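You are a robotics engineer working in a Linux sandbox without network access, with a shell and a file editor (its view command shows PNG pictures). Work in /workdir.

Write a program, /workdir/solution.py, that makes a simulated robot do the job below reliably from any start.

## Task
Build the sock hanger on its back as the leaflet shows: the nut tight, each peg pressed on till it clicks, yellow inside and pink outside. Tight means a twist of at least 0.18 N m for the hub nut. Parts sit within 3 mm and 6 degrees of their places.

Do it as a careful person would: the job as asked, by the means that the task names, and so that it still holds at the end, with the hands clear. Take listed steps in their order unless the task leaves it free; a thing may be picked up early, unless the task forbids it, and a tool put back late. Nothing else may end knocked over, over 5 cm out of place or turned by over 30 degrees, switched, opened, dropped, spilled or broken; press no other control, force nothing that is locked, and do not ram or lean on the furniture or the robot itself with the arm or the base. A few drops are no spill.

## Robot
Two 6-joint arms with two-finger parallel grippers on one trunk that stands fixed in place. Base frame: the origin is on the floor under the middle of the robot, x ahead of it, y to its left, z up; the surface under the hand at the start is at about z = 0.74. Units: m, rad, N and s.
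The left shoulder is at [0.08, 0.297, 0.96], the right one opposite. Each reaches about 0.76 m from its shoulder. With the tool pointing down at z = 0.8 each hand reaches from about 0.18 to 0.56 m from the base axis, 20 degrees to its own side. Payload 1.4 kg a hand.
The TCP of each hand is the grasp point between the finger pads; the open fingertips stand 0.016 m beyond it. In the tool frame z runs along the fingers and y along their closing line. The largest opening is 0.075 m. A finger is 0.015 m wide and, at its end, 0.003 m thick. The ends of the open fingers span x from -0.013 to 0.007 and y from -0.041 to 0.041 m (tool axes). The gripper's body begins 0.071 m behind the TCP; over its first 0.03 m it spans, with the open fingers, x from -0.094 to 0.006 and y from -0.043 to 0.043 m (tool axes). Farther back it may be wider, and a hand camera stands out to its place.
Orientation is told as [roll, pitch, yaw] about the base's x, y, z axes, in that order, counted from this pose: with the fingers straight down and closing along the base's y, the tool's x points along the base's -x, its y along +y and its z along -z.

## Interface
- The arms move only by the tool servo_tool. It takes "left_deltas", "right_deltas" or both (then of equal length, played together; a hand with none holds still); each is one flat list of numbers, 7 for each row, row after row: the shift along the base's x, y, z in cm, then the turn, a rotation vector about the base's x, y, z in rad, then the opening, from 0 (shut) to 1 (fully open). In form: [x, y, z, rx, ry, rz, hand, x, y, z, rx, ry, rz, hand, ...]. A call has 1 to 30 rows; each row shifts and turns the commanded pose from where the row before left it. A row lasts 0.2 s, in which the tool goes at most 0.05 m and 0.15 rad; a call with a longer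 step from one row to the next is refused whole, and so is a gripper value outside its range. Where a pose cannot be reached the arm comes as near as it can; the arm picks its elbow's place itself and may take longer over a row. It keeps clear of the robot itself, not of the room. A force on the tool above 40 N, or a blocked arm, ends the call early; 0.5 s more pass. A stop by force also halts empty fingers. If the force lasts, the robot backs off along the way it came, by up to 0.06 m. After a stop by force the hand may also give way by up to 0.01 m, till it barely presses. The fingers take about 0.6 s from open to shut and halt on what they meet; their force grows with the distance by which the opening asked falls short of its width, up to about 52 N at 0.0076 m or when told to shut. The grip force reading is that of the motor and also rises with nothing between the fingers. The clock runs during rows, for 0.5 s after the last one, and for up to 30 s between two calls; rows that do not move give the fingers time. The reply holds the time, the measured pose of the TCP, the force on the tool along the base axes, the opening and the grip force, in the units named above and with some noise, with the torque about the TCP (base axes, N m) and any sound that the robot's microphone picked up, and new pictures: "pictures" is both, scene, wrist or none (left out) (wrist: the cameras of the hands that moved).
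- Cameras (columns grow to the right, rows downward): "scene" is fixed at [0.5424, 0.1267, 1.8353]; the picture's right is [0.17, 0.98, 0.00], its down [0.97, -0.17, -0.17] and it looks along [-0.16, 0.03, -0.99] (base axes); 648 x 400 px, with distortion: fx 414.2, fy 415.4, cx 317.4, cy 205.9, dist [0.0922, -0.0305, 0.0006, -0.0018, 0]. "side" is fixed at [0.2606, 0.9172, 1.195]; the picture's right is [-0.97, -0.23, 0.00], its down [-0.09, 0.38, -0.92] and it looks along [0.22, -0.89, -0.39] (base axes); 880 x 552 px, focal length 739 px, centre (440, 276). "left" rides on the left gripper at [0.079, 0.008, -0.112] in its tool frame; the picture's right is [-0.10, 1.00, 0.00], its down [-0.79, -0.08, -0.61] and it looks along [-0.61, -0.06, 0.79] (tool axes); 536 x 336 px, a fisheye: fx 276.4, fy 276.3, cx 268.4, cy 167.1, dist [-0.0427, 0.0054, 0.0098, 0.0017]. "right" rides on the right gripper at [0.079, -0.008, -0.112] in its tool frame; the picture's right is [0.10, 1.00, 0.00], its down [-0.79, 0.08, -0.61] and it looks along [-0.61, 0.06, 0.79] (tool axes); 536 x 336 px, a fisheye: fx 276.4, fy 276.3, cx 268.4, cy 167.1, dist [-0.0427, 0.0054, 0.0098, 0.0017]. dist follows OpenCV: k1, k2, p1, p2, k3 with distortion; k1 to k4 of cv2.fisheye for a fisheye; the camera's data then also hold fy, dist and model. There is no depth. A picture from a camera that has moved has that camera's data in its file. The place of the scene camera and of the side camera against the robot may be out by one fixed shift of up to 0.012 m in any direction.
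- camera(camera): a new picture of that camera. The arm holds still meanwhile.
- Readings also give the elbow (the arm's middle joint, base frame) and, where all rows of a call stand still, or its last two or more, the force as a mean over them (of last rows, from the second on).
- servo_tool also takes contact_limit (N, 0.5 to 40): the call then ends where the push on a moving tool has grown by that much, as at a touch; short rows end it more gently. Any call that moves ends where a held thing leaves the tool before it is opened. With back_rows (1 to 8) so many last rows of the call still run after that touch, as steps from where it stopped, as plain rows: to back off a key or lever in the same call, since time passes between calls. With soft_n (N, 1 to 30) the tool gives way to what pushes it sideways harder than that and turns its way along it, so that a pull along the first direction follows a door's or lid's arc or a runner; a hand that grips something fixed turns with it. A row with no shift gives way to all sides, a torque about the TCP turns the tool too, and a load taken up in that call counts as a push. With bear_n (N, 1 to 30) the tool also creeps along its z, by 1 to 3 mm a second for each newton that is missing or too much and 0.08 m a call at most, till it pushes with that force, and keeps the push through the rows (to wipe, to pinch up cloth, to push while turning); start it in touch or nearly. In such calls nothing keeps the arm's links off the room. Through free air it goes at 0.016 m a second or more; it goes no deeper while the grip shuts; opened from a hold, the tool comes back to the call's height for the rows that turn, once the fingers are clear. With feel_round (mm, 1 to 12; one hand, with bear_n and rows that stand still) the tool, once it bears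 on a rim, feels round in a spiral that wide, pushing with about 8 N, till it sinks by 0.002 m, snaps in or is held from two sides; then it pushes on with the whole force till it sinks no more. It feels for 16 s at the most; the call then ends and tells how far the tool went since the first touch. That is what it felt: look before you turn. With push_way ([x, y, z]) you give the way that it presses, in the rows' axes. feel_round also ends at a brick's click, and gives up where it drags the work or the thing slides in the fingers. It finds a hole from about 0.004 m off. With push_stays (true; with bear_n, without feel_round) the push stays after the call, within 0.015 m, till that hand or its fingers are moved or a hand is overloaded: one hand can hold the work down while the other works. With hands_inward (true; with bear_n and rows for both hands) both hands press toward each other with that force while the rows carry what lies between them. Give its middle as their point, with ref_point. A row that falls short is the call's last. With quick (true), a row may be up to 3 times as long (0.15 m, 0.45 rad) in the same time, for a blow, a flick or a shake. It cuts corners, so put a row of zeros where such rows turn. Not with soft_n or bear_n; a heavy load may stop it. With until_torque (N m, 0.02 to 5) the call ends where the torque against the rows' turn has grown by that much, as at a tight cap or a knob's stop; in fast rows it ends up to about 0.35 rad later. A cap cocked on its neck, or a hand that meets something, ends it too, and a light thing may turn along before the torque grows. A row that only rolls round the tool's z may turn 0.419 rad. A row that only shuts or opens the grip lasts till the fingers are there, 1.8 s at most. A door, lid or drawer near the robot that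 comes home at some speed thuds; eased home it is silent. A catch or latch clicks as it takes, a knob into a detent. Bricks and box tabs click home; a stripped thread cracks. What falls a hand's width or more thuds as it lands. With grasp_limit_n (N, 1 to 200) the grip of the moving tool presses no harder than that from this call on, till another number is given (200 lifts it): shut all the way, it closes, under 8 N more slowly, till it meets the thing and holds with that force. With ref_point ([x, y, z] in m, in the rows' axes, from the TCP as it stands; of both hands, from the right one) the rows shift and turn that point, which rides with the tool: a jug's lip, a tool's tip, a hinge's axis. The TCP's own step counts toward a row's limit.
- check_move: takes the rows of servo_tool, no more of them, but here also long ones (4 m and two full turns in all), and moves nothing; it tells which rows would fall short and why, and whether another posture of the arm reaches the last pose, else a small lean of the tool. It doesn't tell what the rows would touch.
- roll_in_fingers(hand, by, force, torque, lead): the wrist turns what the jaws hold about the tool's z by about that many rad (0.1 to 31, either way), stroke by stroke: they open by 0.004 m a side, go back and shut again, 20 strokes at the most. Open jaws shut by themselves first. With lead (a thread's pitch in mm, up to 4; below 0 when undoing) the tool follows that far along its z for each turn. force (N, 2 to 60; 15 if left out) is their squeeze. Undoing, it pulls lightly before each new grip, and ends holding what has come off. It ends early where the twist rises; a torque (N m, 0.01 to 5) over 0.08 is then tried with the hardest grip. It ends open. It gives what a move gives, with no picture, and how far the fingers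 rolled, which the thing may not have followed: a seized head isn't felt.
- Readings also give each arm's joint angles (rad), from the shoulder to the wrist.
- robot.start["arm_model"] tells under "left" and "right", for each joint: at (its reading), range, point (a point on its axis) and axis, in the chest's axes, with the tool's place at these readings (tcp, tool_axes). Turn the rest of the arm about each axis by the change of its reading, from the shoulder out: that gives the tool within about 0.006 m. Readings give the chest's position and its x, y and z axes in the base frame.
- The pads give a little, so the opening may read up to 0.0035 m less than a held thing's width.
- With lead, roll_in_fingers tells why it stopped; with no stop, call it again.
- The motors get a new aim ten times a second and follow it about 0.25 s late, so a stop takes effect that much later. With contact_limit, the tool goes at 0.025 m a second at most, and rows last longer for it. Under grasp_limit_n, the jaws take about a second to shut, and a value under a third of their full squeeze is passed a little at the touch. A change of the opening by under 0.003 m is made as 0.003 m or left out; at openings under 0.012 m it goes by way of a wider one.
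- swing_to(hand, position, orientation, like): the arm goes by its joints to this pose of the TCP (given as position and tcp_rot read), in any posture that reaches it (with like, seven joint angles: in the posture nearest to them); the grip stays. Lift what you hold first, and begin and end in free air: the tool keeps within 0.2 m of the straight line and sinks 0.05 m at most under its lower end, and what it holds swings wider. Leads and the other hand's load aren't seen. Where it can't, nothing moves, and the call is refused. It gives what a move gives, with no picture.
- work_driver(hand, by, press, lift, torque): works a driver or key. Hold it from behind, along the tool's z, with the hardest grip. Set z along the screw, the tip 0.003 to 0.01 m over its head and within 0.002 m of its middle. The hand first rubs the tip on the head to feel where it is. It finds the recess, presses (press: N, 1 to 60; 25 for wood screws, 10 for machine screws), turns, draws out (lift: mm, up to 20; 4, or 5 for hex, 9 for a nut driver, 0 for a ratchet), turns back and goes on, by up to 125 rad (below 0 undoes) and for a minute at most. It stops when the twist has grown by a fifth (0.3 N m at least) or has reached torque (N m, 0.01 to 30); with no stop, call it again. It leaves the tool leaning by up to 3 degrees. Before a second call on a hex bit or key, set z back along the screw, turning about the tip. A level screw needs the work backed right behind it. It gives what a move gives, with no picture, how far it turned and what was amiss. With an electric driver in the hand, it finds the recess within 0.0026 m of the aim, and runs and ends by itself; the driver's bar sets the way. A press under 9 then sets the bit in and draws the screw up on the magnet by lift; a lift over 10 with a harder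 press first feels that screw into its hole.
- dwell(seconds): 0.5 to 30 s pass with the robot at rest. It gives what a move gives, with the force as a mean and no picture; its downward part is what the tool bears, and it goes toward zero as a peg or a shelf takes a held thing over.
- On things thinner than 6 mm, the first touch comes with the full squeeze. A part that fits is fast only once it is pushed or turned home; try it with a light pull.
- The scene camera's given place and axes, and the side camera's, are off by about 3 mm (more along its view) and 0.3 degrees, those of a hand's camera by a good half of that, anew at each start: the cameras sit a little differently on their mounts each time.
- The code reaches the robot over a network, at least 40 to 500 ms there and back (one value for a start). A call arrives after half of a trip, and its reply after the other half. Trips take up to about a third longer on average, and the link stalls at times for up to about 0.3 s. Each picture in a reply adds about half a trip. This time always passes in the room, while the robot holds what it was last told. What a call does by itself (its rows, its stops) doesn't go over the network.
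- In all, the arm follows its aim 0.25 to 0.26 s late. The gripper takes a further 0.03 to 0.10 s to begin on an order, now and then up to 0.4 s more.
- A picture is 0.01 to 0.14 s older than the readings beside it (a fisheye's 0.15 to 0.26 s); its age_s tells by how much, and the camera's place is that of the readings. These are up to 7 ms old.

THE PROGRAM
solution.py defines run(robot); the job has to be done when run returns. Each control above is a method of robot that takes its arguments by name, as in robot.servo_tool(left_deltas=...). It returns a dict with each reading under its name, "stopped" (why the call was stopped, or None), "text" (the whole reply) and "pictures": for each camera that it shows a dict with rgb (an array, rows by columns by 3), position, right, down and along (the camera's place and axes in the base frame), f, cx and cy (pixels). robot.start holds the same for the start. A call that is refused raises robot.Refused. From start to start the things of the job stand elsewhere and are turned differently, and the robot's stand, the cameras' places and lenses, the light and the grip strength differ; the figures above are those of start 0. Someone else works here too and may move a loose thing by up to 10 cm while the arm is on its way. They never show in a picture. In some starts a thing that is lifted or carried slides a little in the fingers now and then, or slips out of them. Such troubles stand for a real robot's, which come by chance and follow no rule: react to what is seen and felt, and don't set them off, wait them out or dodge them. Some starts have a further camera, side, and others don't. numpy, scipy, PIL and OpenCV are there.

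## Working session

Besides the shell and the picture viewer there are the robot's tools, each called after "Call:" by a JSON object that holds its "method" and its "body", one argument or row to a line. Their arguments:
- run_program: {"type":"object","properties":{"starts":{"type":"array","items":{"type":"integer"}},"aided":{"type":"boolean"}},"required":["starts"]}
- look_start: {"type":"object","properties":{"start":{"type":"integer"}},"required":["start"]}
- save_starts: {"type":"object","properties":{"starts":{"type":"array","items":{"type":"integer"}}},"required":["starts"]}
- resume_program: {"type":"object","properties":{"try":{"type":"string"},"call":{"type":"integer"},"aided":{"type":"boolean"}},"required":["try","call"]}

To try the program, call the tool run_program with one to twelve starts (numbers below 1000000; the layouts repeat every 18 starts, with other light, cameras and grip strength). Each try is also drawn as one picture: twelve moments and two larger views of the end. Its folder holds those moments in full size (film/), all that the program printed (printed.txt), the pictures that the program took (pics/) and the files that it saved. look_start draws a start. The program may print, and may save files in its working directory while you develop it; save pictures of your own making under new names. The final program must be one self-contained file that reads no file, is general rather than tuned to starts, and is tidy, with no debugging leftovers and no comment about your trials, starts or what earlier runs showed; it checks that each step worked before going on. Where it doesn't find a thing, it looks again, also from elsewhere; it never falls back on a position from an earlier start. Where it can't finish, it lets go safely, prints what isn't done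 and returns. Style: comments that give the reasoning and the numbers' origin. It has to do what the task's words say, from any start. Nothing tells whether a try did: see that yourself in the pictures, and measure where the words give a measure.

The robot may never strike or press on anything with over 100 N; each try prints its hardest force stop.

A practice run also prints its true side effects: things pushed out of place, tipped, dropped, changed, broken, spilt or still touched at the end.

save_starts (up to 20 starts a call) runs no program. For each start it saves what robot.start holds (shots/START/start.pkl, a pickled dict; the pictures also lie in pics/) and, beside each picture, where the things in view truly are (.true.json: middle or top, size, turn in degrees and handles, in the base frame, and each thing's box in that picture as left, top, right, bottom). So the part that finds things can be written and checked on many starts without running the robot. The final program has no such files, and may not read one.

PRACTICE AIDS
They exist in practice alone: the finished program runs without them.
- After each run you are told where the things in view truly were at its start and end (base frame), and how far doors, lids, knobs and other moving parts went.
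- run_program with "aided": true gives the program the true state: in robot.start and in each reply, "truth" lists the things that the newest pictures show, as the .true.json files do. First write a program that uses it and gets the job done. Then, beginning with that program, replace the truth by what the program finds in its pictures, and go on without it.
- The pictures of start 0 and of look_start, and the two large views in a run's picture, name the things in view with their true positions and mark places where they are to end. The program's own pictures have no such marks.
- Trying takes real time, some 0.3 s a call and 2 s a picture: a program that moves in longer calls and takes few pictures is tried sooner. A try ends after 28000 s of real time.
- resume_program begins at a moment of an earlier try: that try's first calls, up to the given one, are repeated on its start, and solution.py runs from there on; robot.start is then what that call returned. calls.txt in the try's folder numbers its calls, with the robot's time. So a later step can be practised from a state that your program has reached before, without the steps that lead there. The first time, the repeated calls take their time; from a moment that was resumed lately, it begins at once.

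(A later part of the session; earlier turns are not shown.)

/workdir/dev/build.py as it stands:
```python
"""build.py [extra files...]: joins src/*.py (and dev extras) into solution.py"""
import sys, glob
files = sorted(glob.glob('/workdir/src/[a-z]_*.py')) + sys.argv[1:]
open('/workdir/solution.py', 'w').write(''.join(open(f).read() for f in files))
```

```bash
cd /workdir/src; sed -n 1,300p h_job.py
```

```text
# ----------------------------------------------------------------------------------- the job

# Where each kind of part ends up on the hub, and how far above that it begins to engage.
ON_HUB = dict(
    arm=turn(Z, np.array(ARM_SLOTS) * DEG) @ pose(PIN_CIRCLE * MM * X),
    hook=pose([PIN_CIRCLE * MM * X]),
    disc=pose([HEAD_TOP * MM * Z]),
    nut=pose([(HEAD_TOP + 13) * MM * Z]))
ON_ARM = {colour: pose(np.array([x, 0, BAR_TOP]) * MM) for colour, x in STUDS.items()}
ENTRY = dict(arm=10.2 * MM, hook=10.2 * MM, disc=21.9 * MM, nut=8.9 * MM, peg=7.9 * MM)

# The room that the hanger takes up in the hub's frame, whichever way its hook points.
QUARTERS = turn(Z, np.arange(4) * np.pi / 2)
HANGER = np.vstack([SPARSE_SKINS['hub'], *carry(ON_HUB['arm'], SPARSE_SKINS['arm']),
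                    *carry(QUARTERS @ ON_HUB['hook'], SPARSE_SKINS['hook'])])


class Mounting:
    """Bringing the hole of a held part onto its pin, bolt or stud."""
    GIVE = 0.15 * MM  # per newton: the arm bends by that much more than its joints tell
    TOUCH = 6         # N; well over the joints' friction, and too little to turn a part in the grip
    # A pin finds its hole from about 1 mm off. These are the aims of one try after another, in mm
    # along the line of sight, where a picture says the least, and across it.
    AIMS = [(0, 0)] * 3 + [(1.2, 0), (-1.2, 0), (0, 1.2), (0, -1.2), (2.2, 0), (-2.2, 0)]
    # Under a touch a peg sinks by 2 mm, a nut by 3.5 mm and the others all the way. From half of
    # that on, the pin is in the hole.
    SUNK = dict(peg=1 * MM, nut=1.8 * MM, arm=5 * MM, hook=5 * MM, disc=5 * MM)

    def __init__(self, job, part, carrier, seat):
        self.job, self.part, self.carrier, self.seat = job, part, carrier, seat
        self.hand, self.entry, self.clicked = part.carrier, ENTRY[part.kind], False

    def tool(self, gap):
        """The tool's pose with the hole that far above the pin's top."""
        return raised(self.carrier.where() @ self.seat, self.entry + gap) @ inverse(self.part.T)

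    def depth(self):
        """How far the hole is below the pin's top while the hand presses."""
        height = (inverse(self.carrier.where() @ self.seat) @ self.part.where())[2, 3]
        return self.entry - height - self.GIVE * max(0, self.hand.force[2])

    def sight(self):
        """The way from the camera to the hole, in the tool's axes."""
        return unit(self.part.T[:3, 3] - Hand.CAMERA)

    def approach(self):
        job, hand, above = self.job, self.hand, self.tool(0.035)
        # The fingers hide what is right below them, so the first look is from farther back.
        ahead = carry(inverse(above), self.carrier.where()[:3, 3])[0]
        back = pose(-unit(above[:3, 0] * [1, 1, 0]) * np.clip(0.01 - ahead, 0, 0.07)) @ above
        back = raised(back, np.arange(0, 0.12, 0.01))
        job.go(hand, back[Relief(job.world).clear(back, job.bulk(hand), 0.015).argmax()])
        job.look_at_load(self.part)
        job.go(hand, self.tool(0.035))
        self.look_closely()

    def look_closely(self):
        self.job.settle(self.hand, self.tool(8 * MM), 2.5 * MM, self.part.T[:3, 3])
        fits = self.job.look_at_load(self.part)
        if not any(fits[part].fair for part in self.job.world.hanger() if part in fits):
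            raise Mishap('the hanger is not clearly seen')

    def touch(self, along, across):
        """Lowers the hole onto the pin, or that many mm off it. Returns how deep it gets."""
        ahead = unit(self.hand.T[:3, :3] @ self.sight() * [1, 1, 0])
        T = pose((along * ahead + across * np.cross(Z, ahead)) * MM) @ self.tool(3.5 * MM)
        self.job.settle(self.hand, T, np.array([0.6, 0.6, 2]) * MM, self.part.T[:3, 3], tries=8)
        self.press(self.TOUCH)
        return self.depth()

    def press(self, force, rest=10):
        self.job.world.jolt(1, 1)
        reply = self.job.press(self.hand, force, rest)
        self.clicked |= any(sound in reply.get('heard', '') for sound in ('snap', 'click'))

    def rest_on_pin(self):
        """Takes in that the part rests on the pin's top.

        A picture leaves open how far along the line of sight the hole is; the height settles that.
        """
        at, sight = self.part.where()[:3, 3], np.r_[self.sight(), 0, 0, 0]
        self.part.loosen(np.outer(sight, sight) * max(1.5 * MM, abs(self.depth())) ** 2)
        G = (self.part.jacobian(at) - self.carrier.jacobian(at))[2:3]
        information = np.array([[(0.3 * MM) ** -2]])
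        self.job.world.state.correct(G, information, information @ [self.depth()])

    def draw_back(self):
        """Lifts the part off and looks again, since each touch may shift the light hanger."""
        rise = max(0, self.depth()) + 8 * MM
        self.job.settle(self.hand, raised(self.hand.T, rise), 4 * MM, pace=0.005)
        self.look_closely()

    def click_on(self):
        """A peg takes about 15 N; from 27 N on it slides in the fingers."""
        for force in (19, 26):
            if not self.clicked:
                self.press(force, 12)
                self.part.loosen(spread([0.5, 0.1, 1.5], [0.2, 1, 0.2]), np.zeros(3))
        return self.clicked

    def engage(self):
        """Tries till the pin is in the hole, and a peg has clicked."""
        self.approach()
        # So slight a sinking can be told only after a touch beside the hole has given the height.
        kind = self.part.kind
        gauged = kind not in ('nut', 'peg')
        for k, (along, across) in enumerate(self.AIMS):
            depth = self.touch(along, across if gauged else 4.5 * (-1) ** k)
            if self.clicked:
                return
            if gauged and depth > self.SUNK[kind]:
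                if kind != 'peg' or (depth < 4.5 * MM and self.click_on()):
                    return
            elif -0.01 < depth < 4.5 * MM:  # else it has met something other than the pin's top
                self.rest_on_pin()
                gauged = True
            self.draw_back()
        raise Mishap(f'the {self.part} does not go on')


class Screwing:
    """Running the nut down its bolt and tightening it, half a turn at a stroke."""
    # The wrist's friction adds up to 0.1 N m to the reading, so twice the 0.18 N m is asked for.
    # The nut slips in the fingers at about 0.55 N m, before its thread is harmed.
    TORQUE = 0.37
    # Pressed on the mat with 20 N, the hub stands still, and the other hand needn't hold it.
    PUSH = dict(bear_n=20, push_way=[0, 0, -1])
    STEP = 20 * DEG     # between the headings of the nut's grips
    TRAVEL = 5.6 * MM   # from where the thread begins to the seat, at 1 mm a turn

    def __init__(self, job, nut):
        """Picks the hand and the grip from which the wrist can turn far and freely."""
        self.job, self.nut, grips = job, nut, GRIPS['nut']
        relief, options = Relief(job.world, nut), []
        for hand in job.hands:
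            costs = relief.grip_costs(hand, grips, self.centre()).reshape(len(grips.LEANS), -1)
            for steps in range(3, 11):
                worst = np.max([np.roll(costs, k, 1) for k in range(steps + 1)], 0)
                worst += 3 * np.abs(grips.LEANS[:, None]) + 25 / steps
                options.append((worst.min(), hand, grips.T[worst.argmin()], steps * self.STEP))
        cost, self.hand, self.grip, self.angle = min(options, key=lambda option: option[0])
        if not np.isfinite(cost):
            raise Mishap('no hand can turn the nut')

    def centre(self):
        return pose(self.nut.where()[:3, 3])

    def run_down(self):
        """Turns till two strokes running end on the twist, the second of them almost at once."""
        stopped = False
        for _ in range(int(60 / self.angle)):
            angle = self.stroke()
            if stopped and angle is not None and angle < 0.7:
                return
            stopped = angle is not None
        raise Mishap('the nut does not get tight')

    def ease(self):
        """Undoes it by half a turn, which frees the parts below it."""
        for _ in range(int(np.ceil(3.3 / self.angle))):
            self.stroke(undo=True)

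    def stroke(self, undo=False):
        """Grips, turns and lets go. Returns how far it got if the twist stopped it, else None."""
        job, hand, nut = self.job, self.hand, self.nut
        grip = turn(Z, -self.angle * undo) @ self.grip
        hand.opening = 0.055
        job.go(hand, raised(self.centre() @ grip, 0.018))
        if not job.look(hand)[nut].good:
            raise Mishap('the nut is not clearly seen')
        job.settle(hand, self.centre() @ grip, MM)
        job.shut_on(hand, nut, GRIPS['nut'].width[0])
        hand.play([], 4, **self.PUSH)
        before, angle = hand.T, -self.angle if undo else self.angle  # clockwise from above
        reply = hand.play(hand.steps_round(nut.middle(), -angle),
                          until_torque=1 if undo else self.TORQUE, **self.PUSH)
        angle = angle / 2 - wrap(heading(hand.T @ inverse(before)) + angle / 2)
        job.world.jolt(2, 2)
        nut.T[2, 3] = max(nut.T[2, 3] - angle / (2 * np.pi) * MM, nut.seat[2, 3])
        nut.loosen(spread([0, 0, 0.5], 0))
        job.let_go(hand, height=0.01)
        return angle if 'torque' in (reply['stopped'] or '') else None


class Job(Worker):
    """The leaflet's steps."""
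    PATIENCE = 20  # moves without one more part on the hanger; a mishap counts twice
    SEATED = spread([0.3, 0.3, 0.1], [0.1, 0.1, 1.5])
    # Arms and hook have 3 degrees of play in their slots, and stay as the nut clamps them. That
    # is enough to put an outer peg or the hook's bow, this far from the pin, over 3 mm off.
    LEVERS = dict(arm=STUDS['pink'] * MM, hook=BOW * MM)

    def __init__(self, robot):
        super().__init__(robot)
        self.hub, self.station = self.world.hub, None
        self.tight = False
        self.corrections = 0  # how often the nut was eased to set the bars straight

    def loose(self, kind=None, colour=None):
        return [part for part in self.world.known() if part.carrier is None
                and kind in (None, part.kind) and colour in (None, part.colour)]

    def mounted(self, kind):
        return [part for part in self.world.hanger() if part.kind == kind]

    def choose_station(self):
        """The place for the hub at which the hands best reach the nut and the studs.

        The arms lie diagonally, so that the mat is under each stud when its peg is pressed on.
        """
        x, y = (a.ravel() for a in np.meshgrid((-0.018, 0, 0.018), np.arange(-0.12, 0.121, 0.02)))
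        places = self.world.mat.T @ pose(np.c_[x, y, 0 * x])
        stations = places[:, None] @ QUARTERS

        def costs(part, targets):
            grips, targets = GRIPS[part.kind], targets[..., None, :, :] @ SPINS[part.kind]
            return np.min([(reach_cost(hand, part.where() @ grips.T) + grips.cost + grips.unfit
                            + reach_cost(hand, targets[..., None, :, :] @ grips.T)).min((-1, -2))
                           for hand in self.hands], 0)

        total, outline = np.zeros(len(places)), cKDTree(HANGER[:, :2])
        for k, T in enumerate(places):
            turning = T @ ON_HUB['nut'] @ SPINS['nut'] @ pose(0.02 * Z, DOWN)
            total[k] = 3 * min(13, *(np.sort(reach_cost(hand, turning))[3] for hand in self.hands))
            for colour, stud in ON_ARM.items():  # for a stud out of reach the hanger is turned
                table = np.array([costs(peg, T @ ON_HUB['arm'] @ stud)
                                  for peg in self.loose('peg', colour)]).clip(0, 2.5)
                total[k] += 0.5 * table[linear_sum_assignment(table)].sum()
        for part in self.loose():
            points = carry(inverse(places) @ part.where(), SPARSE_SKINS[part.kind][::3])
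            gap = outline.query(points[..., :2])[0].min(1)
            if part.kind == 'peg':  # it stays on its holder pin till its turn comes
                total += 50 * ramp(gap, 0.05, 0.015) ** 2
            elif part is not self.hub:
                total += 0.7 * (gap < 0.015)
        total = (total[:, None] + costs(self.hub, stations).clip(0, 5)
                 + costs(self.loose('hook')[0], stations @ ON_HUB['hook']).clip(0, 4))
        self.station = stations.reshape(-1, 4, 4)[total.argmin()]

    def kept_free(self):
        """Points all over the hanger's place, and over the hanger if it is elsewhere."""
        places = [self.station] + [self.hub.where()] * (len(self.world.hanger()) > 1)
        return np.vstack(carry(np.array(places), HANGER))

    def gaps(self, part, T):
        """How far each other loose part is from this one at that pose, seen from above."""
        outline = cKDTree(carry(T, SPARSE_SKINS[part.kind])[:, :2])
        return {other: outline.query(carry(other.where(), SPARSE_SKINS[other.kind])[:, :2])[0].min()
                for other in self.loose() if other not in (part, self.hub)}

    def in_the_way(self, part, target):
        """The loose parts that lie where this one, or the fingers round it, are to go.

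        Pegs, and parts that can't be moved, are left as long as they aren't touched.
        """
        return [other for other, gap in self.gaps(part, target).items()
                if gap < (0.005 if other.kind == 'peg' or other.stuck else 0.016)]

    def hindrance(self, part):
        """A loose part that keeps the fingers from this one, alone or with others; or None."""
        def cost(*gone):
            relief = Relief(self.world, part, *gone)
            return min(relief.pick_costs(hand, part).min() for hand in self.hands)

        if cost() > DETOUR + 2:  # the fingers would pass something by less than 2 mm
            gaps = self.gaps(part, part.where())
            nearest = sorted((other for other in gaps if not other.stuck), key=gaps.get)[:4]
            return next((gone[0] for count in (1, 2, 3) for gone in combinations(nearest, count)
                         if cost(*gone) < DETOUR), None)

    def way_aside(self, part, target, keep_off, tight):
        """The plan for laying a part down elsewhere; if a target is given, handy for that."""
        relief, grips = Relief(self.world, part), GRIPS[part.kind]
        spots = relief.free_spots(part.kind, keep_off, tight=tight)
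        middles = carry(spots, part.solid.middle)
        costs = 2 * np.linalg.norm(middles - part.middle(), axis=1)
        costs += 8 * self.world.off_mat(middles).clip(0)  # what slips near the table's edge is lost
        if target is not None:
            costs += np.min([(relief.grip_costs(hand, grips, spots) + grips.cost
                              + relief.mount_costs(hand, part.kind, target)).min(1)
                             for hand in self.hands], 0)
        if part.kind == 'arm' and tilt(part.T) > 1:
            # An arm on its side is held by top and bottom, and the gripper can't lie flat on the
            # table. So it is set on an edge, from which it drops upright if under 37 degrees.
            spots = spots @ turn(X, np.sign(part.T[2, 1]) * 30 * DEG)
            spots = raised(self.world.set_down(part.solid, spots), 6 * MM)
        plan = Plan(relief, part, spots, costs)
        if not np.isfinite(plan.cost) or (tilt(part.T) > 1 and self.world.may_lean(part, part.T)):
            # That can't be done in one grip, so it is first laid flat where a second can do it.
            stops = relief.free_spots(part.kind, keep_off, rest_of(part.kind, part.T), tight)
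            onward = [(relief.grip_costs(hand, grips, spots).T + costs).min(1, initial=np.inf)
                      + relief.grip_costs(hand, grips, stops) + grips.cost for hand in self.hands]
            plan = Plan(relief, part, stops, np.min(onward, (0, 2)))
        return plan

    def move_aside(self, part, target=None, clear_of=None):
        """Lays a part down outside the hanger's place and, if one is given, clear of another."""
        keep_off = self.kept_free()
```

```bash
cd /workdir/src; sed -n 301,544p h_job.py
```

```text
        if clear_of:
            keep_off = np.vstack([keep_off, carry(clear_of.where(), SKINS[clear_of.kind])])
        for tight in (False, True):
            plan = self.way_aside(part, target, keep_off, tight)
            if np.isfinite(plan.cost):
                return self.put_down(plan.target) if self.take(plan) else None
        part.clearest, part.stuck = 0, part.stuck + 1  # it may lie otherwise than it seems
        raise Mishap(f'the {part} is out of reach')

    def fetch(self, part, target):
        """One move toward having the part in a hand that can take it to the target.

        Returns the plan once it is held; before that the way is cleared, or the part is laid
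        down where it can be taken in a better grip.
        """
        moving = (self.in_the_way(part, target) + [part])[0]
        self.inspect(moving)
        if moving.T is None or self.world.missing():
            return None
        if hindrance := self.hindrance(moving):
            return self.move_aside(hindrance, clear_of=moving)
        if moving is not part:
            return self.move_aside(moving)
        plan = Plan(Relief(self.world, part), part, target @ SPINS[part.kind],
                    grip_costs=GRIPS[part.kind].unfit)
        # How high a leaning part lies isn't known well enough to bring its hole over a pin.
        if plan.cost >= DETOUR or self.world.may_lean(part, part.T):
            return self.move_aside(part, target)
        return plan if self.take(plan) else None

    def place_hub(self):
        if len(self.world.hanger()) > 1:
            return True
        if self.station is None:
            self.choose_station()
            self.world.pins = np.array([peg.T[:3, 3] for peg in self.loose('peg')])
        miss = twist_between(self.hub.where(), self.station, self.hub.middle())
        if np.linalg.norm(miss[:2]) < 6 * MM and abs(miss[5]) < 3 * DEG:
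            return True
        if self.fetch(self.hub, self.station):
            self.put_down(self.station)
        return False

    def free_seats(self, kind, colour):
        """Each free place for such a part, as (carrier, pose on it)."""
        parts = self.world.known()
        seats = ([(arm, ON_ARM[colour]) for arm in parts if arm.kind == 'arm'] if kind == 'peg'
                 else [(self.hub, T) for T in ON_HUB[kind]])
        return [(carrier, T) for carrier, T in seats if not any(
            part.carrier is carrier and np.allclose(part.seat[:3, 3], T[:3, 3]) for part in parts)]

    def share_out(self, kind, colour):
        """Pairs loose parts with free seats at the least cost: (cost, part, carrier, seat)."""
        parts, seats = self.loose(kind, colour), self.free_seats(kind, colour)
        relief = Relief(self.world)
        picks = np.array([[own.pick_costs(hand, part) for hand in self.hands]
                          for part, own in ((part, Relief(self.world, part)) for part in parts)])
        mounts = np.array([[relief.mount_costs(hand, kind, carrier.where() @ seat)
                            for hand in self.hands] for carrier, seat in seats])
        table = np.minimum((picks[:, None] + mounts).min((2, 3)),
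                           DETOUR * np.where(np.isfinite(mounts).any((1, 2)), 1, 2))
        return [(table[i, j], parts[i], *seats[j]) for i, j in zip(*linear_sum_assignment(table))]

    def turn_hanger(self, colour):
        """Turns the hanger by its nut if that brings studs into reach. Returns whether it does."""
        here, stations, costs = self.hub.T, self.station @ QUARTERS, []
        for self.hub.T in (*stations, here):
            costs.append(sum(pair[0] for pair in self.share_out('peg', colour)))
        gains, nut = costs[-1] - np.array(costs[:-1]), self.mounted('nut')[0]
        plan = Plan(Relief(self.world, nut), nut, stations @ nut.T,
                    np.where(gains > 2, -gains, np.inf))
        if np.isfinite(plan.cost) and self.take(plan):
            self.put_down(plan.target)
        return np.isfinite(plan.cost)

    def mount_next(self, kind, colour):
        """One move toward having all such parts on, the easiest first. Returns whether they are."""
        if not self.free_seats(kind, colour):
            return True
        cost, part, carrier, seat = min(self.share_out(kind, colour), key=lambda pair: (
            pair[1].stuck, len(self.in_the_way(pair[1], pair[2].where() @ pair[3])), pair[0]))
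        if kind == 'peg' and cost >= DETOUR and self.turn_hanger(colour):
            return False
        plan = self.fetch(part, carrier.where() @ seat)
        if plan:
            self.mount(part, carrier, seat @ SPINS[kind][plan.index])
        return False

    def mount(self, part, carrier, seat):
        hand, mounting = part.carrier, Mounting(self, part, carrier, seat)
        mounting.engage()
        if part.kind == 'nut':  # a first turn makes the thread catch before the nut is let go
            hand.play(hand.steps_round(part.middle(), -0.8), 1, bear_n=10, push_way=[0, 0, -1])
            self.tight = False
        elif part.kind != 'peg':
            mounting.press(mounting.TOUCH)
        part.seat = seat
        part.put(raised(seat, Screwing.TRAVEL * (part.kind == 'nut')), self.SEATED, carrier)
        self.let_go(hand)
        self.confirm(part, self.look_back(hand))

    def confirm(self, part, fits):
        """Makes sure that a part shows in its place, in that picture or else from another side."""
        for yaw in (0.6, -0.6, 0, None):
            fit = fits.get(part)
            if fit and (fit.fair if part.kind == 'peg' else fit.good):  # a peg was heard to click
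                return
            if yaw is not None:
                self.world.jolt(3, 3)
                fits = self.look_at(part.middle(), 0.25, yaw=yaw)
        self.world.forget(part)
        raise Mishap(f'the {part} has not stayed on')

    def offsets(self):
        """For each arm and the hook, how far it has swung aside from the middle of its slot."""
        return {bar: heading(inverse(bar.seat) @ bar.T) * lever
                for kind, lever in self.LEVERS.items() for bar in self.mounted(kind)}

    def straighten(self, bar):
        """Closes the fingers round a bar's proper place, so loosely that they only swing it."""
        grips, relief = FAR_GRIPS[bar.kind], Relief(self.world, bar)
        costs = np.array([relief.grip_costs(hand, grips, bar.where()) + grips.cost
                          for hand in self.hands])
        if not np.isfinite(costs.min()):
            return
        k, number = np.unravel_index(costs.argmin(), costs.shape)
        hand, grip = self.hands[k], grips.T[number]
        self.open_wide(hand)
        self.go(hand, self.above(bar.where() @ grip, 0.03))
        self.look(hand)
        # The fingers stop 1 mm short on each side, so they aim that much past the place.
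        T = self.hub.where() @ bar.seat @ pose(-MM * np.sign(self.offsets()[bar]) * Y) @ grip
        self.set_fingers(hand, grips.width[number] + 0.028)
        self.settle(hand, raised(T, 0.018), 2 * MM)
        self.settle(hand, T, 1.2 * MM)
        self.set_fingers(hand, grips.width[number] + 2 * MM)
        self.let_go(hand)
        bar.T = bar.T @ turn(Z, heading(inverse(bar.T) @ bar.seat) / 2)  # it may not have followed
        bar.loosen(spread(0, [0, 0, 2.5]), bar.T[:3, 3])
        self.world.jolt(1.5, 1.5)
        self.look_back(hand)

    def tighten(self):
        """One go at having the nut tight with the bars straight. Returns whether it is."""
        if self.tight:
            return True
        nut = self.mounted('nut')[0]
        screwing = Screwing(self, nut)
        screwing.run_down()
        for yaw in (0.5, -0.5):
            self.look_at(self.hub.middle(), 0.26, yaw=yaw)
        if nut.T[2, 3] > nut.seat[2, 3] + 2.5 * MM:
            screwing.ease()
            raise Mishap('the nut is stuck above its seat')
        offsets = self.offsets()
        self.tight = max(map(abs, offsets.values())) < 2.8 * MM or self.corrections == 3
        if not self.tight:
            self.corrections += 1
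            screwing.ease()
            for bar in offsets:
                if abs(offsets[bar] + self.offsets()[bar]) / 2 > 1.8 * MM:
                    self.straighten(bar)
        return False

    def look_over(self):
        """Makes sure that all pegs are still on; the other parts are clamped by the nut."""
        fits = self.look_at(self.hub.middle(), 0.3)
        for peg in self.mounted('peg'):
            self.confirm(peg, fits)
        return True

    def retire(self):
        """Frees the hand that is at work, putting down what it holds, and draws it up."""
        hand = self.active
        if hand is None:
            return
        part, rise = self.held(hand), np.clip(0.89 - hand.T[2, 3], 0, 0.04)
        if part is None and hand.opening == 0:
            return self.let_go(hand, rise)
        self.settle(hand, raised(hand.T, rise), 0.01)
        if part is None:
            return
        relief, target = Relief(self.world), self.plan.origin
        if part is self.plan.part:  # the hanger goes back where it was
            spots = relief.free_spots(part.kind, self.kept_free(), rest_of(part.kind, target))
            costs = relief.grip_costs(hand, GRIPS[part.kind], spots)[:, self.plan.number]
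            costs += 4 * np.linalg.norm(carry(spots, part.solid.middle) - part.middle(), axis=1)
            if np.isfinite(costs).any():
                target = spots[costs.argmin()]
        self.put_down(target)

    def build(self):
        """Always works on the leaflet's first unfinished step. Returns the steps left undone."""
        steps = [('lay the hub on the mat', self.place_hub),
                 ('put in the four arms', lambda: self.mount_next('arm', 'white')),
                 ('put in the hook', lambda: self.mount_next('hook', 'teal')),
                 ('put on the clamp disc', lambda: self.mount_next('disc', 'white')),
                 ('put on the nut', lambda: self.mount_next('nut', 'red')),
                 ('tighten the nut', self.tighten),
                 ('press on the yellow pegs', lambda: self.mount_next('peg', 'yellow')),
                 ('press on the pink pegs', lambda: self.mount_next('peg', 'pink')),
                 ('look the hanger over', self.look_over)]
        done, progress, patience, upset = 0, 0, self.PATIENCE, False
        while done < len(steps) and patience > 0:
            try:
                if upset:
                    self.retire()
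                    if len(self.world.hanger()) > 1:
                        self.look_at(self.hub.middle(), 0.3)
                upset = False
                if not self.world.surveyed:
                    self.survey()
                self.find_missing()
                for done, (_, step) in enumerate(steps):
                    if not step():
                        break
                else:
                    done = len(steps)
            except (Mishap, self.robot.Refused) as mishap:
                print(f'Trying again, since {mishap}.')
                upset, patience = True, patience - 1
                if self.plan:
                    self.plan.spoil()
            patience -= 1
            if len(self.world.hanger()) > progress:
                progress, patience = len(self.world.hanger()), self.PATIENCE
        return [name for name, _ in steps[done:]]

    def leave(self):
        """Lets go of everything and takes the hands clear."""
        for action in (self.retire, self.park):
            try:
                action()
            except (Mishap, self.robot.Refused) as mishap:
                print(f'While leaving, {mishap}.')


def run(robot):
    job = Job(robot)
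    try:
        undone = job.build()
    finally:
        job.leave()
    print('Not done: ' + '; '.join(undone) + '.' if undone else 'The sock hanger is built.')
```

```bash
cd /workdir/dev; cp ../solution.py /tmp/dev_solution_036.py; python build.py; cd ..; wc solution.py; python -m py_compile solution.py && echo compiled; grep -n -i -E "truth|open\(|pickle|np\.load|imread|imwrite|savez|start [0-9]|trial|earlier|debug|TODO" solution.py; awk 'length>100' solution.py | wc -l; python -m pyflakes solution.py 2>/dev/null; sed -n 325,362p solution.py; time python -c "import solution"
```

```text
  2279  14414 115395 solution.py
compiled
521:    """Trial steps for a random search: from none to long, each in only some of the directions."""
540:    TRIALS = scattered(3, 500, 6)
609:        for trials, gap in zip(self.TRIALS, 1.5 + doubt / np.array([5, 7, 12])):
610:            shifts = edges.jacobian[some] @ ((best + trials) @ scale).T
614:            merit = contrast.mean(0) - 0.005 * ((best + trials) ** 2).sum(1)
615:            best = best + trials[merit.argmax()]
1121:        for size, trials in zip((25, 25, 10, 4, 1.5), scattered(5, 800, 3)):  # in mm and degrees
1122:            T = best @ pose(size * trials * [MM, MM, 0]) @ turn(Z, size * trials[:, 2] * DEG)
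0

def finger_model(side, margin):
    """One finger: (z, back edge's x, thickness) from tip to root; its front edge is at x = 7."""
    cuts = [oblong(x - margin, 7 + margin, -margin, thick + margin, z) * [1, side, 1]
            for z, x, thick in ((16, -7, 3), (-10, -27, 7), (-45, -58, 22), (-66, -94, 23))]
    return Solid(list(zip(cuts, cuts[1:])), spacing=50)


SOLIDS = dict(
    hub=hub_model(),
    arm=bar_model(135.2, [cylinder(2.4, BAR_TOP, 24, 12, x) for x in STUDS.values()]),
    hook=hook_model(),
    disc=Solid([cylinder(36, 0, 3, 48), cylinder(14.7, 3, 13, 32)],
               [(0, 13, 3.2, 1), (0, 0, 3.2, -1)]),
    nut=Solid([cylinder(8, 0, 2, 24), cylinder(12.8, 2, 14, 32)],
              [(0, 14, 3.2, 1), (0, 0, 3.2, -1)]),
    peg=peg_model(),
    mat=Solid([block(-137, 137, 407, -0.1, 0)], spacing=6))

MAT_TOP = 0.747    # what the parts stand on; the filter ties both arms' heights to it
TABLE_TOP = 0.740
MAT_HALF = np.array([0.140, 0.410])  # the mat's board; its cloth is 3 mm smaller all round
CLOTH = 2 * MM     # the cloth's pile hides this much of whatever stands on it

CELL = 2 * MM  # of the maps of the table
GRID = np.stack(np.meshgrid(np.arange(0, 0.95, CELL), np.arange(-0.75, 0.75, CELL), TABLE_TOP,
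                            indexing='ij'), -1)[:, :, 0]


# ------------------------------------------------------------------------------------ vision

def colour_maps(rgb):
    """For each colour that matters, how surely each pixel has it (0 to 1).

    The ratios of red and blue to green hardly change with shade or exposure. Only under sheen or
    glare do yellow, pink and red fade toward white, and their bounds have to follow.
    """
    light = np.log(cv2.GaussianBlur(rgb.astype(np.float32), (0, 0), 0.7) + 6)
real	0m0.917s
user	0m1.137s
sys	0m0.060s
```

```bash
cd /workdir/runs; for k in 157 160 163 166; do echo "== $k"; grep -n -B6 -A6 -i "again\|mishap" 036_start$k/trace.txt | cut -c1-220 | head -60; done
```

```text
== 157
47-[79 t178]   see right 0.9s warm:0.9/0.96 thub:0.3/0.71 warm:0.2/0.53 warm:0.7/0.74 ypeg:1.0/0.86 ppeg:0.9/0.80 wdisc:1.0/0.70 ypeg:1.0/0.84 warm:0.4/0.94 ppeg:0.6/0.91 ypeg:0.2/0.87 missing 16 []
48-[84 t184]   see right 1.6s warm:0.9/0.90 thub:0.3/0.65 warm:0.7/0.75 ypeg:0.9/0.84 ppeg:0.3/0.81 wdisc:1.0/0.79 ypeg:0.8/0.82 ppeg:0.5/0.88 ppeg:0.1/0.87 missing 16 []
49-[89 t194]   see right 0.2s warm*:0.4/0.89 thub:0.7/0.50 wdisc:1.0/0.80 warm:0.6/0.76 ypeg:0.5/0.79 missing 16 []
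50-[89 t194]     inhand [-50.01   0.04  12.73] err None carrier err None REL None
51-[92 t197]   see right 0.2s warm*:0.4/0.91 wdisc:1.0/0.74 warm:0.4/0.72 ppeg:0.2/0.89 missing 16 []
52-[92 t197]     inhand [-50.07   0.09  12.32] err None carrier err None REL None
53:[92 t197] MISHAP the hanger is not clearly seen
54-[93 t199] put_down white arm [410.57  30.6  747.  ] yaw 134 tilt 0
55-[99 t210]   see right 0.4s warm:0.9/0.96 ppeg:1.0/0.75 wdisc:0.5/0.91 thub:0.5/0.74 rnut:0.5/0.79 missing 16 []
56-[99 t210] look_at [ 0.35 -0.09  0.77] 0.3
57-[101 t214]   see right 0.2s thub:0.9/0.78 warm:0.8/0.81 warm:1.0/0.82 ypeg:1.0/0.79 ypeg:1.0/0.88 ppeg:1.0/0.92 warm:0.7/0.90 warm:0.6/0.91 missing 16 []
58-[101 t214] take white arm right cost 1.1 at [411.97  29.79 746.99] yaw 135 tilt 0 lean 9 w 13 to [329.17 -68.66 746.94] yaw 135 tilt 0
59-[103 t220]   see right 0.2s warm:1.0/0.96 wdisc:1.0/0.89 ypeg:0.7/0.80 warm:0.6/0.74 thub:0.6/0.73 rnut:1.0/0.87 missing 16 []
== 160
92-[169 t298]   see right 0.2s warm*:0.4/0.88 thub:0.4/0.63 warm:0.7/0.87 warm:0.2/0.92 warm:0.4/0.85 wdisc:0.3/0.67 missing 16 []
93-[169 t298]     inhand [-37.44   0.24  29.78] err None carrier err None REL None
94-[171 t302] PRESS arm 6 [ 2.45  0.01 14.43]  -> [2.64 0.7  9.05] rot [ 0.05 -0.17  0.05] depth 0.2 f 6.4 {}
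95-[171 t302]    gauge [ 0.15 -0.   -0.18] left 0.0
96-[175 t306]   see right 0.2s warm*:0.4/0.88 thub:0.4/0.55 warm:0.7/0.85 warm:0.2/0.84 warm:0.5/0.84 wdisc:0.4/0.69 missing 16 []
97-[175 t306]     inhand [-37.14   0.23  29.34] err None carrier err None REL None
98:[175 t306] MISHAP the white arm does not go on
99-[176 t307] put_down white arm [ 395.07 -149.67  747.  ] yaw -168 tilt 0
100-[182 t320]   see right 0.6s ppeg:1.0/0.81 ypeg:1.0/0.65 thook:0.7/0.67 warm:0.7/0.72 thub:0.9/0.57 warm:0.7/0.97 warm:0.9/0.83 ypeg:0.3/0.89 missing 16 []
101-[182 t320] look_at [0.33 0.01 0.77] 0.3
102-[184 t323]   see right 0.7s thub:0.9/0.82 warm:1.0/0.92 warm:0.8/0.85 warm:0.8/0.84 warm:1.0/0.83 ypeg:1.0/0.90 ppeg:1.0/0.90 ppeg:1.0/0.85 missing 16 []
103-[184 t323] look_at [ 0.33 -0.16  0.76] 0.21
104-[186 t327]   see right 0.6s warm:1.0/0.95 ypeg:1.0/0.83 warm:0.8/0.86 ppeg:1.0/0.85 thook:0.8/0.63 ppeg:1.0/0.78 thub:0.1/0.93 missing 16 []
== 163
57-[108 t221] PRESS arm 6 [ 0.19 -0.18 12.99]  -> [ 0.77  0.2  -0.58] rot [-0.05 -0.34  0.  ] depth 10.1 f 4.7 {}
58-[109 t224] PRESS arm 6 [ 0.77  0.2  -0.58]  -> [ 0.53  0.39 -0.41] rot [-0.05 -0.28  0.  ] depth 9.3 f 8.7 {}
59-[113 t228]   see right 0.3s warm:0.7/0.95 thub:0.9/0.65 warm:0.7/0.73 warm:0.7/0.70 thook:1.0/0.73 warm:0.1/0.89 missing 16 []
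60-[113 t228] take white arm right cost 1.8 at [357.32 126.45 746.95] yaw 0 tilt 0 lean 26 w 13 to [465.8  -60.07 746.97] yaw 45 tilt 0
61-[115 t232]   see right 1.5s warm:1.0/0.80 ypeg:0.6/0.94 warm:0.9/0.97 ppeg:1.0/0.89 ppeg:0.6/0.81 ypeg:0.5/0.97 thub:0.9/0.74 wdisc:0.9/0.84 warm:0.8/0.77 rnut:0.7/0.83 warm:0.3/0.79 missing 16 []
62-[119 t237]   see right 0.2s warm:1.0/0.73 ypeg:0.7/0.84 warm:1.0/0.93 ppeg:1.0/0.90 ypeg:0.8/0.96 thub:0.8/0.72 wdisc:0.5/0.86 warm:0.7/0.68 rnut:0.7/0.77 warm:0.2/0.73 missing 16 []
63:[124 t245] MISHAP the white arm slipped out
64-[126 t248] look_at [ 0.45 -0.08  0.77] 0.3
65-[129 t251]   see right 0.7s thub:0.8/0.82 warm:0.8/0.85 thook:1.0/0.75 ypeg:1.0/0.94 ypeg:1.0/0.89 ppeg:1.0/0.95 warm:0.6/0.89 warm:0.5/0.89 warm:1.0/0.73 missing 16 []
66-[129 t251] look_at [0.45 0.06 0.76] 0.21
67-[131 t255]   see right 0.6s warm:0.9/0.77 ypeg:1.0/0.84 thub:0.9/0.75 ppeg:1.0/0.93 ppeg:1.0/0.88 wdisc:0.8/0.75 ypeg:0.7/0.96 warm:0.9/0.75 rnut:0.4/0.77 warm:0.3/0.97 warm:0.4/0.85 missing 16 []
68-[131 t255] take white arm right cost 1.9 at [394.03  31.96 747.  ] yaw 26 tilt 0 lean 26 w 13 to [465.44 -59.73 746.94] yaw 45 tilt 0
69-[133 t258]   see right 1.0s warm:0.9/0.75 ypeg:1.0/0.87 ppeg:0.3/0.89 wdisc:0.9/0.78 ppeg:1.0/0.87 ypeg:0.6/0.76 thub:0.4/0.83 warm:0.5/0.75 warm:0.1/0.98 missing 16 []
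== 166
31-[56 t150] PRESS arm 6 [ 0.11  0.03 12.46]  -> [-0.06  0.36 -0.99] rot [ 0.17 -0.07  0.05] depth 10.6 f 4.2 {}
32-[57 t153] PRESS arm 6 [-0.06  0.36 -0.99]  -> [ 0.4   0.51 -0.89] rot [ 0.18 -0.07  0.05] depth 9.9 f 8.2 {}
33-[61 t158]   see left 0.2s warm:1.0/0.84 warm:1.0/0.73 warm:0.8/0.84 warm:0.4/0.75 ppeg:1.0/0.88 ypeg:0.7/0.88 thub:0.4/0.61 thook:0.5/0.72 missing 16 []
34-[61 t158] take white arm left cost 5.6 at [367.6  222.87 746.33] yaw -84 tilt 92 lean 90 w 16 to [344.35 289.63 746.35] yaw 95 tilt 90
35-[63 t165]   see left 0.2s warm:0.7/0.93 thub:0.9/0.68 warm:0.6/0.85 missing 16 []
36-[66 t170]   see left 0.9s warm:0.7/0.93 thub:0.9/0.66 warm:0.3/0.91 missing 16 []
37:[68 t173] MISHAP the fingers shut to 0 mm on the white arm
38-[70 t176] look_at [0.5  0.1  0.77] 0.3
39-[73 t182]   see left 0.2s thub:0.9/0.70 warm:0.8/0.95 ypeg:1.0/0.86 ppeg:1.0/0.92 ppeg:1.0/0.92 warm:1.0/0.92 ypeg:0.9/0.95 rnut:1.0/0.84 missing 16 []
40-[73 t182] look_at [0.36 0.16 0.75] 0.21
41-[75 t186]   see left 1.2s warm:1.0/0.71 warm:0.7/0.93 thub:0.7/0.66 ypeg:0.5/0.94 ppeg:1.0/0.92 ypeg:0.5/0.86 rnut:1.0/0.78 missing 16 []
42-[75 t186] take white arm left cost 3.9 at [370.54 224.54 766.27] yaw -85 tilt 91 lean 90 w 16 to [365.24 -25.17 746.35] yaw -92 tilt 90
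43-[77 t194]   see left 0.3s warm:1.0/0.70 thub:0.9/0.67 warm:0.7/0.76 missing 16 []
```

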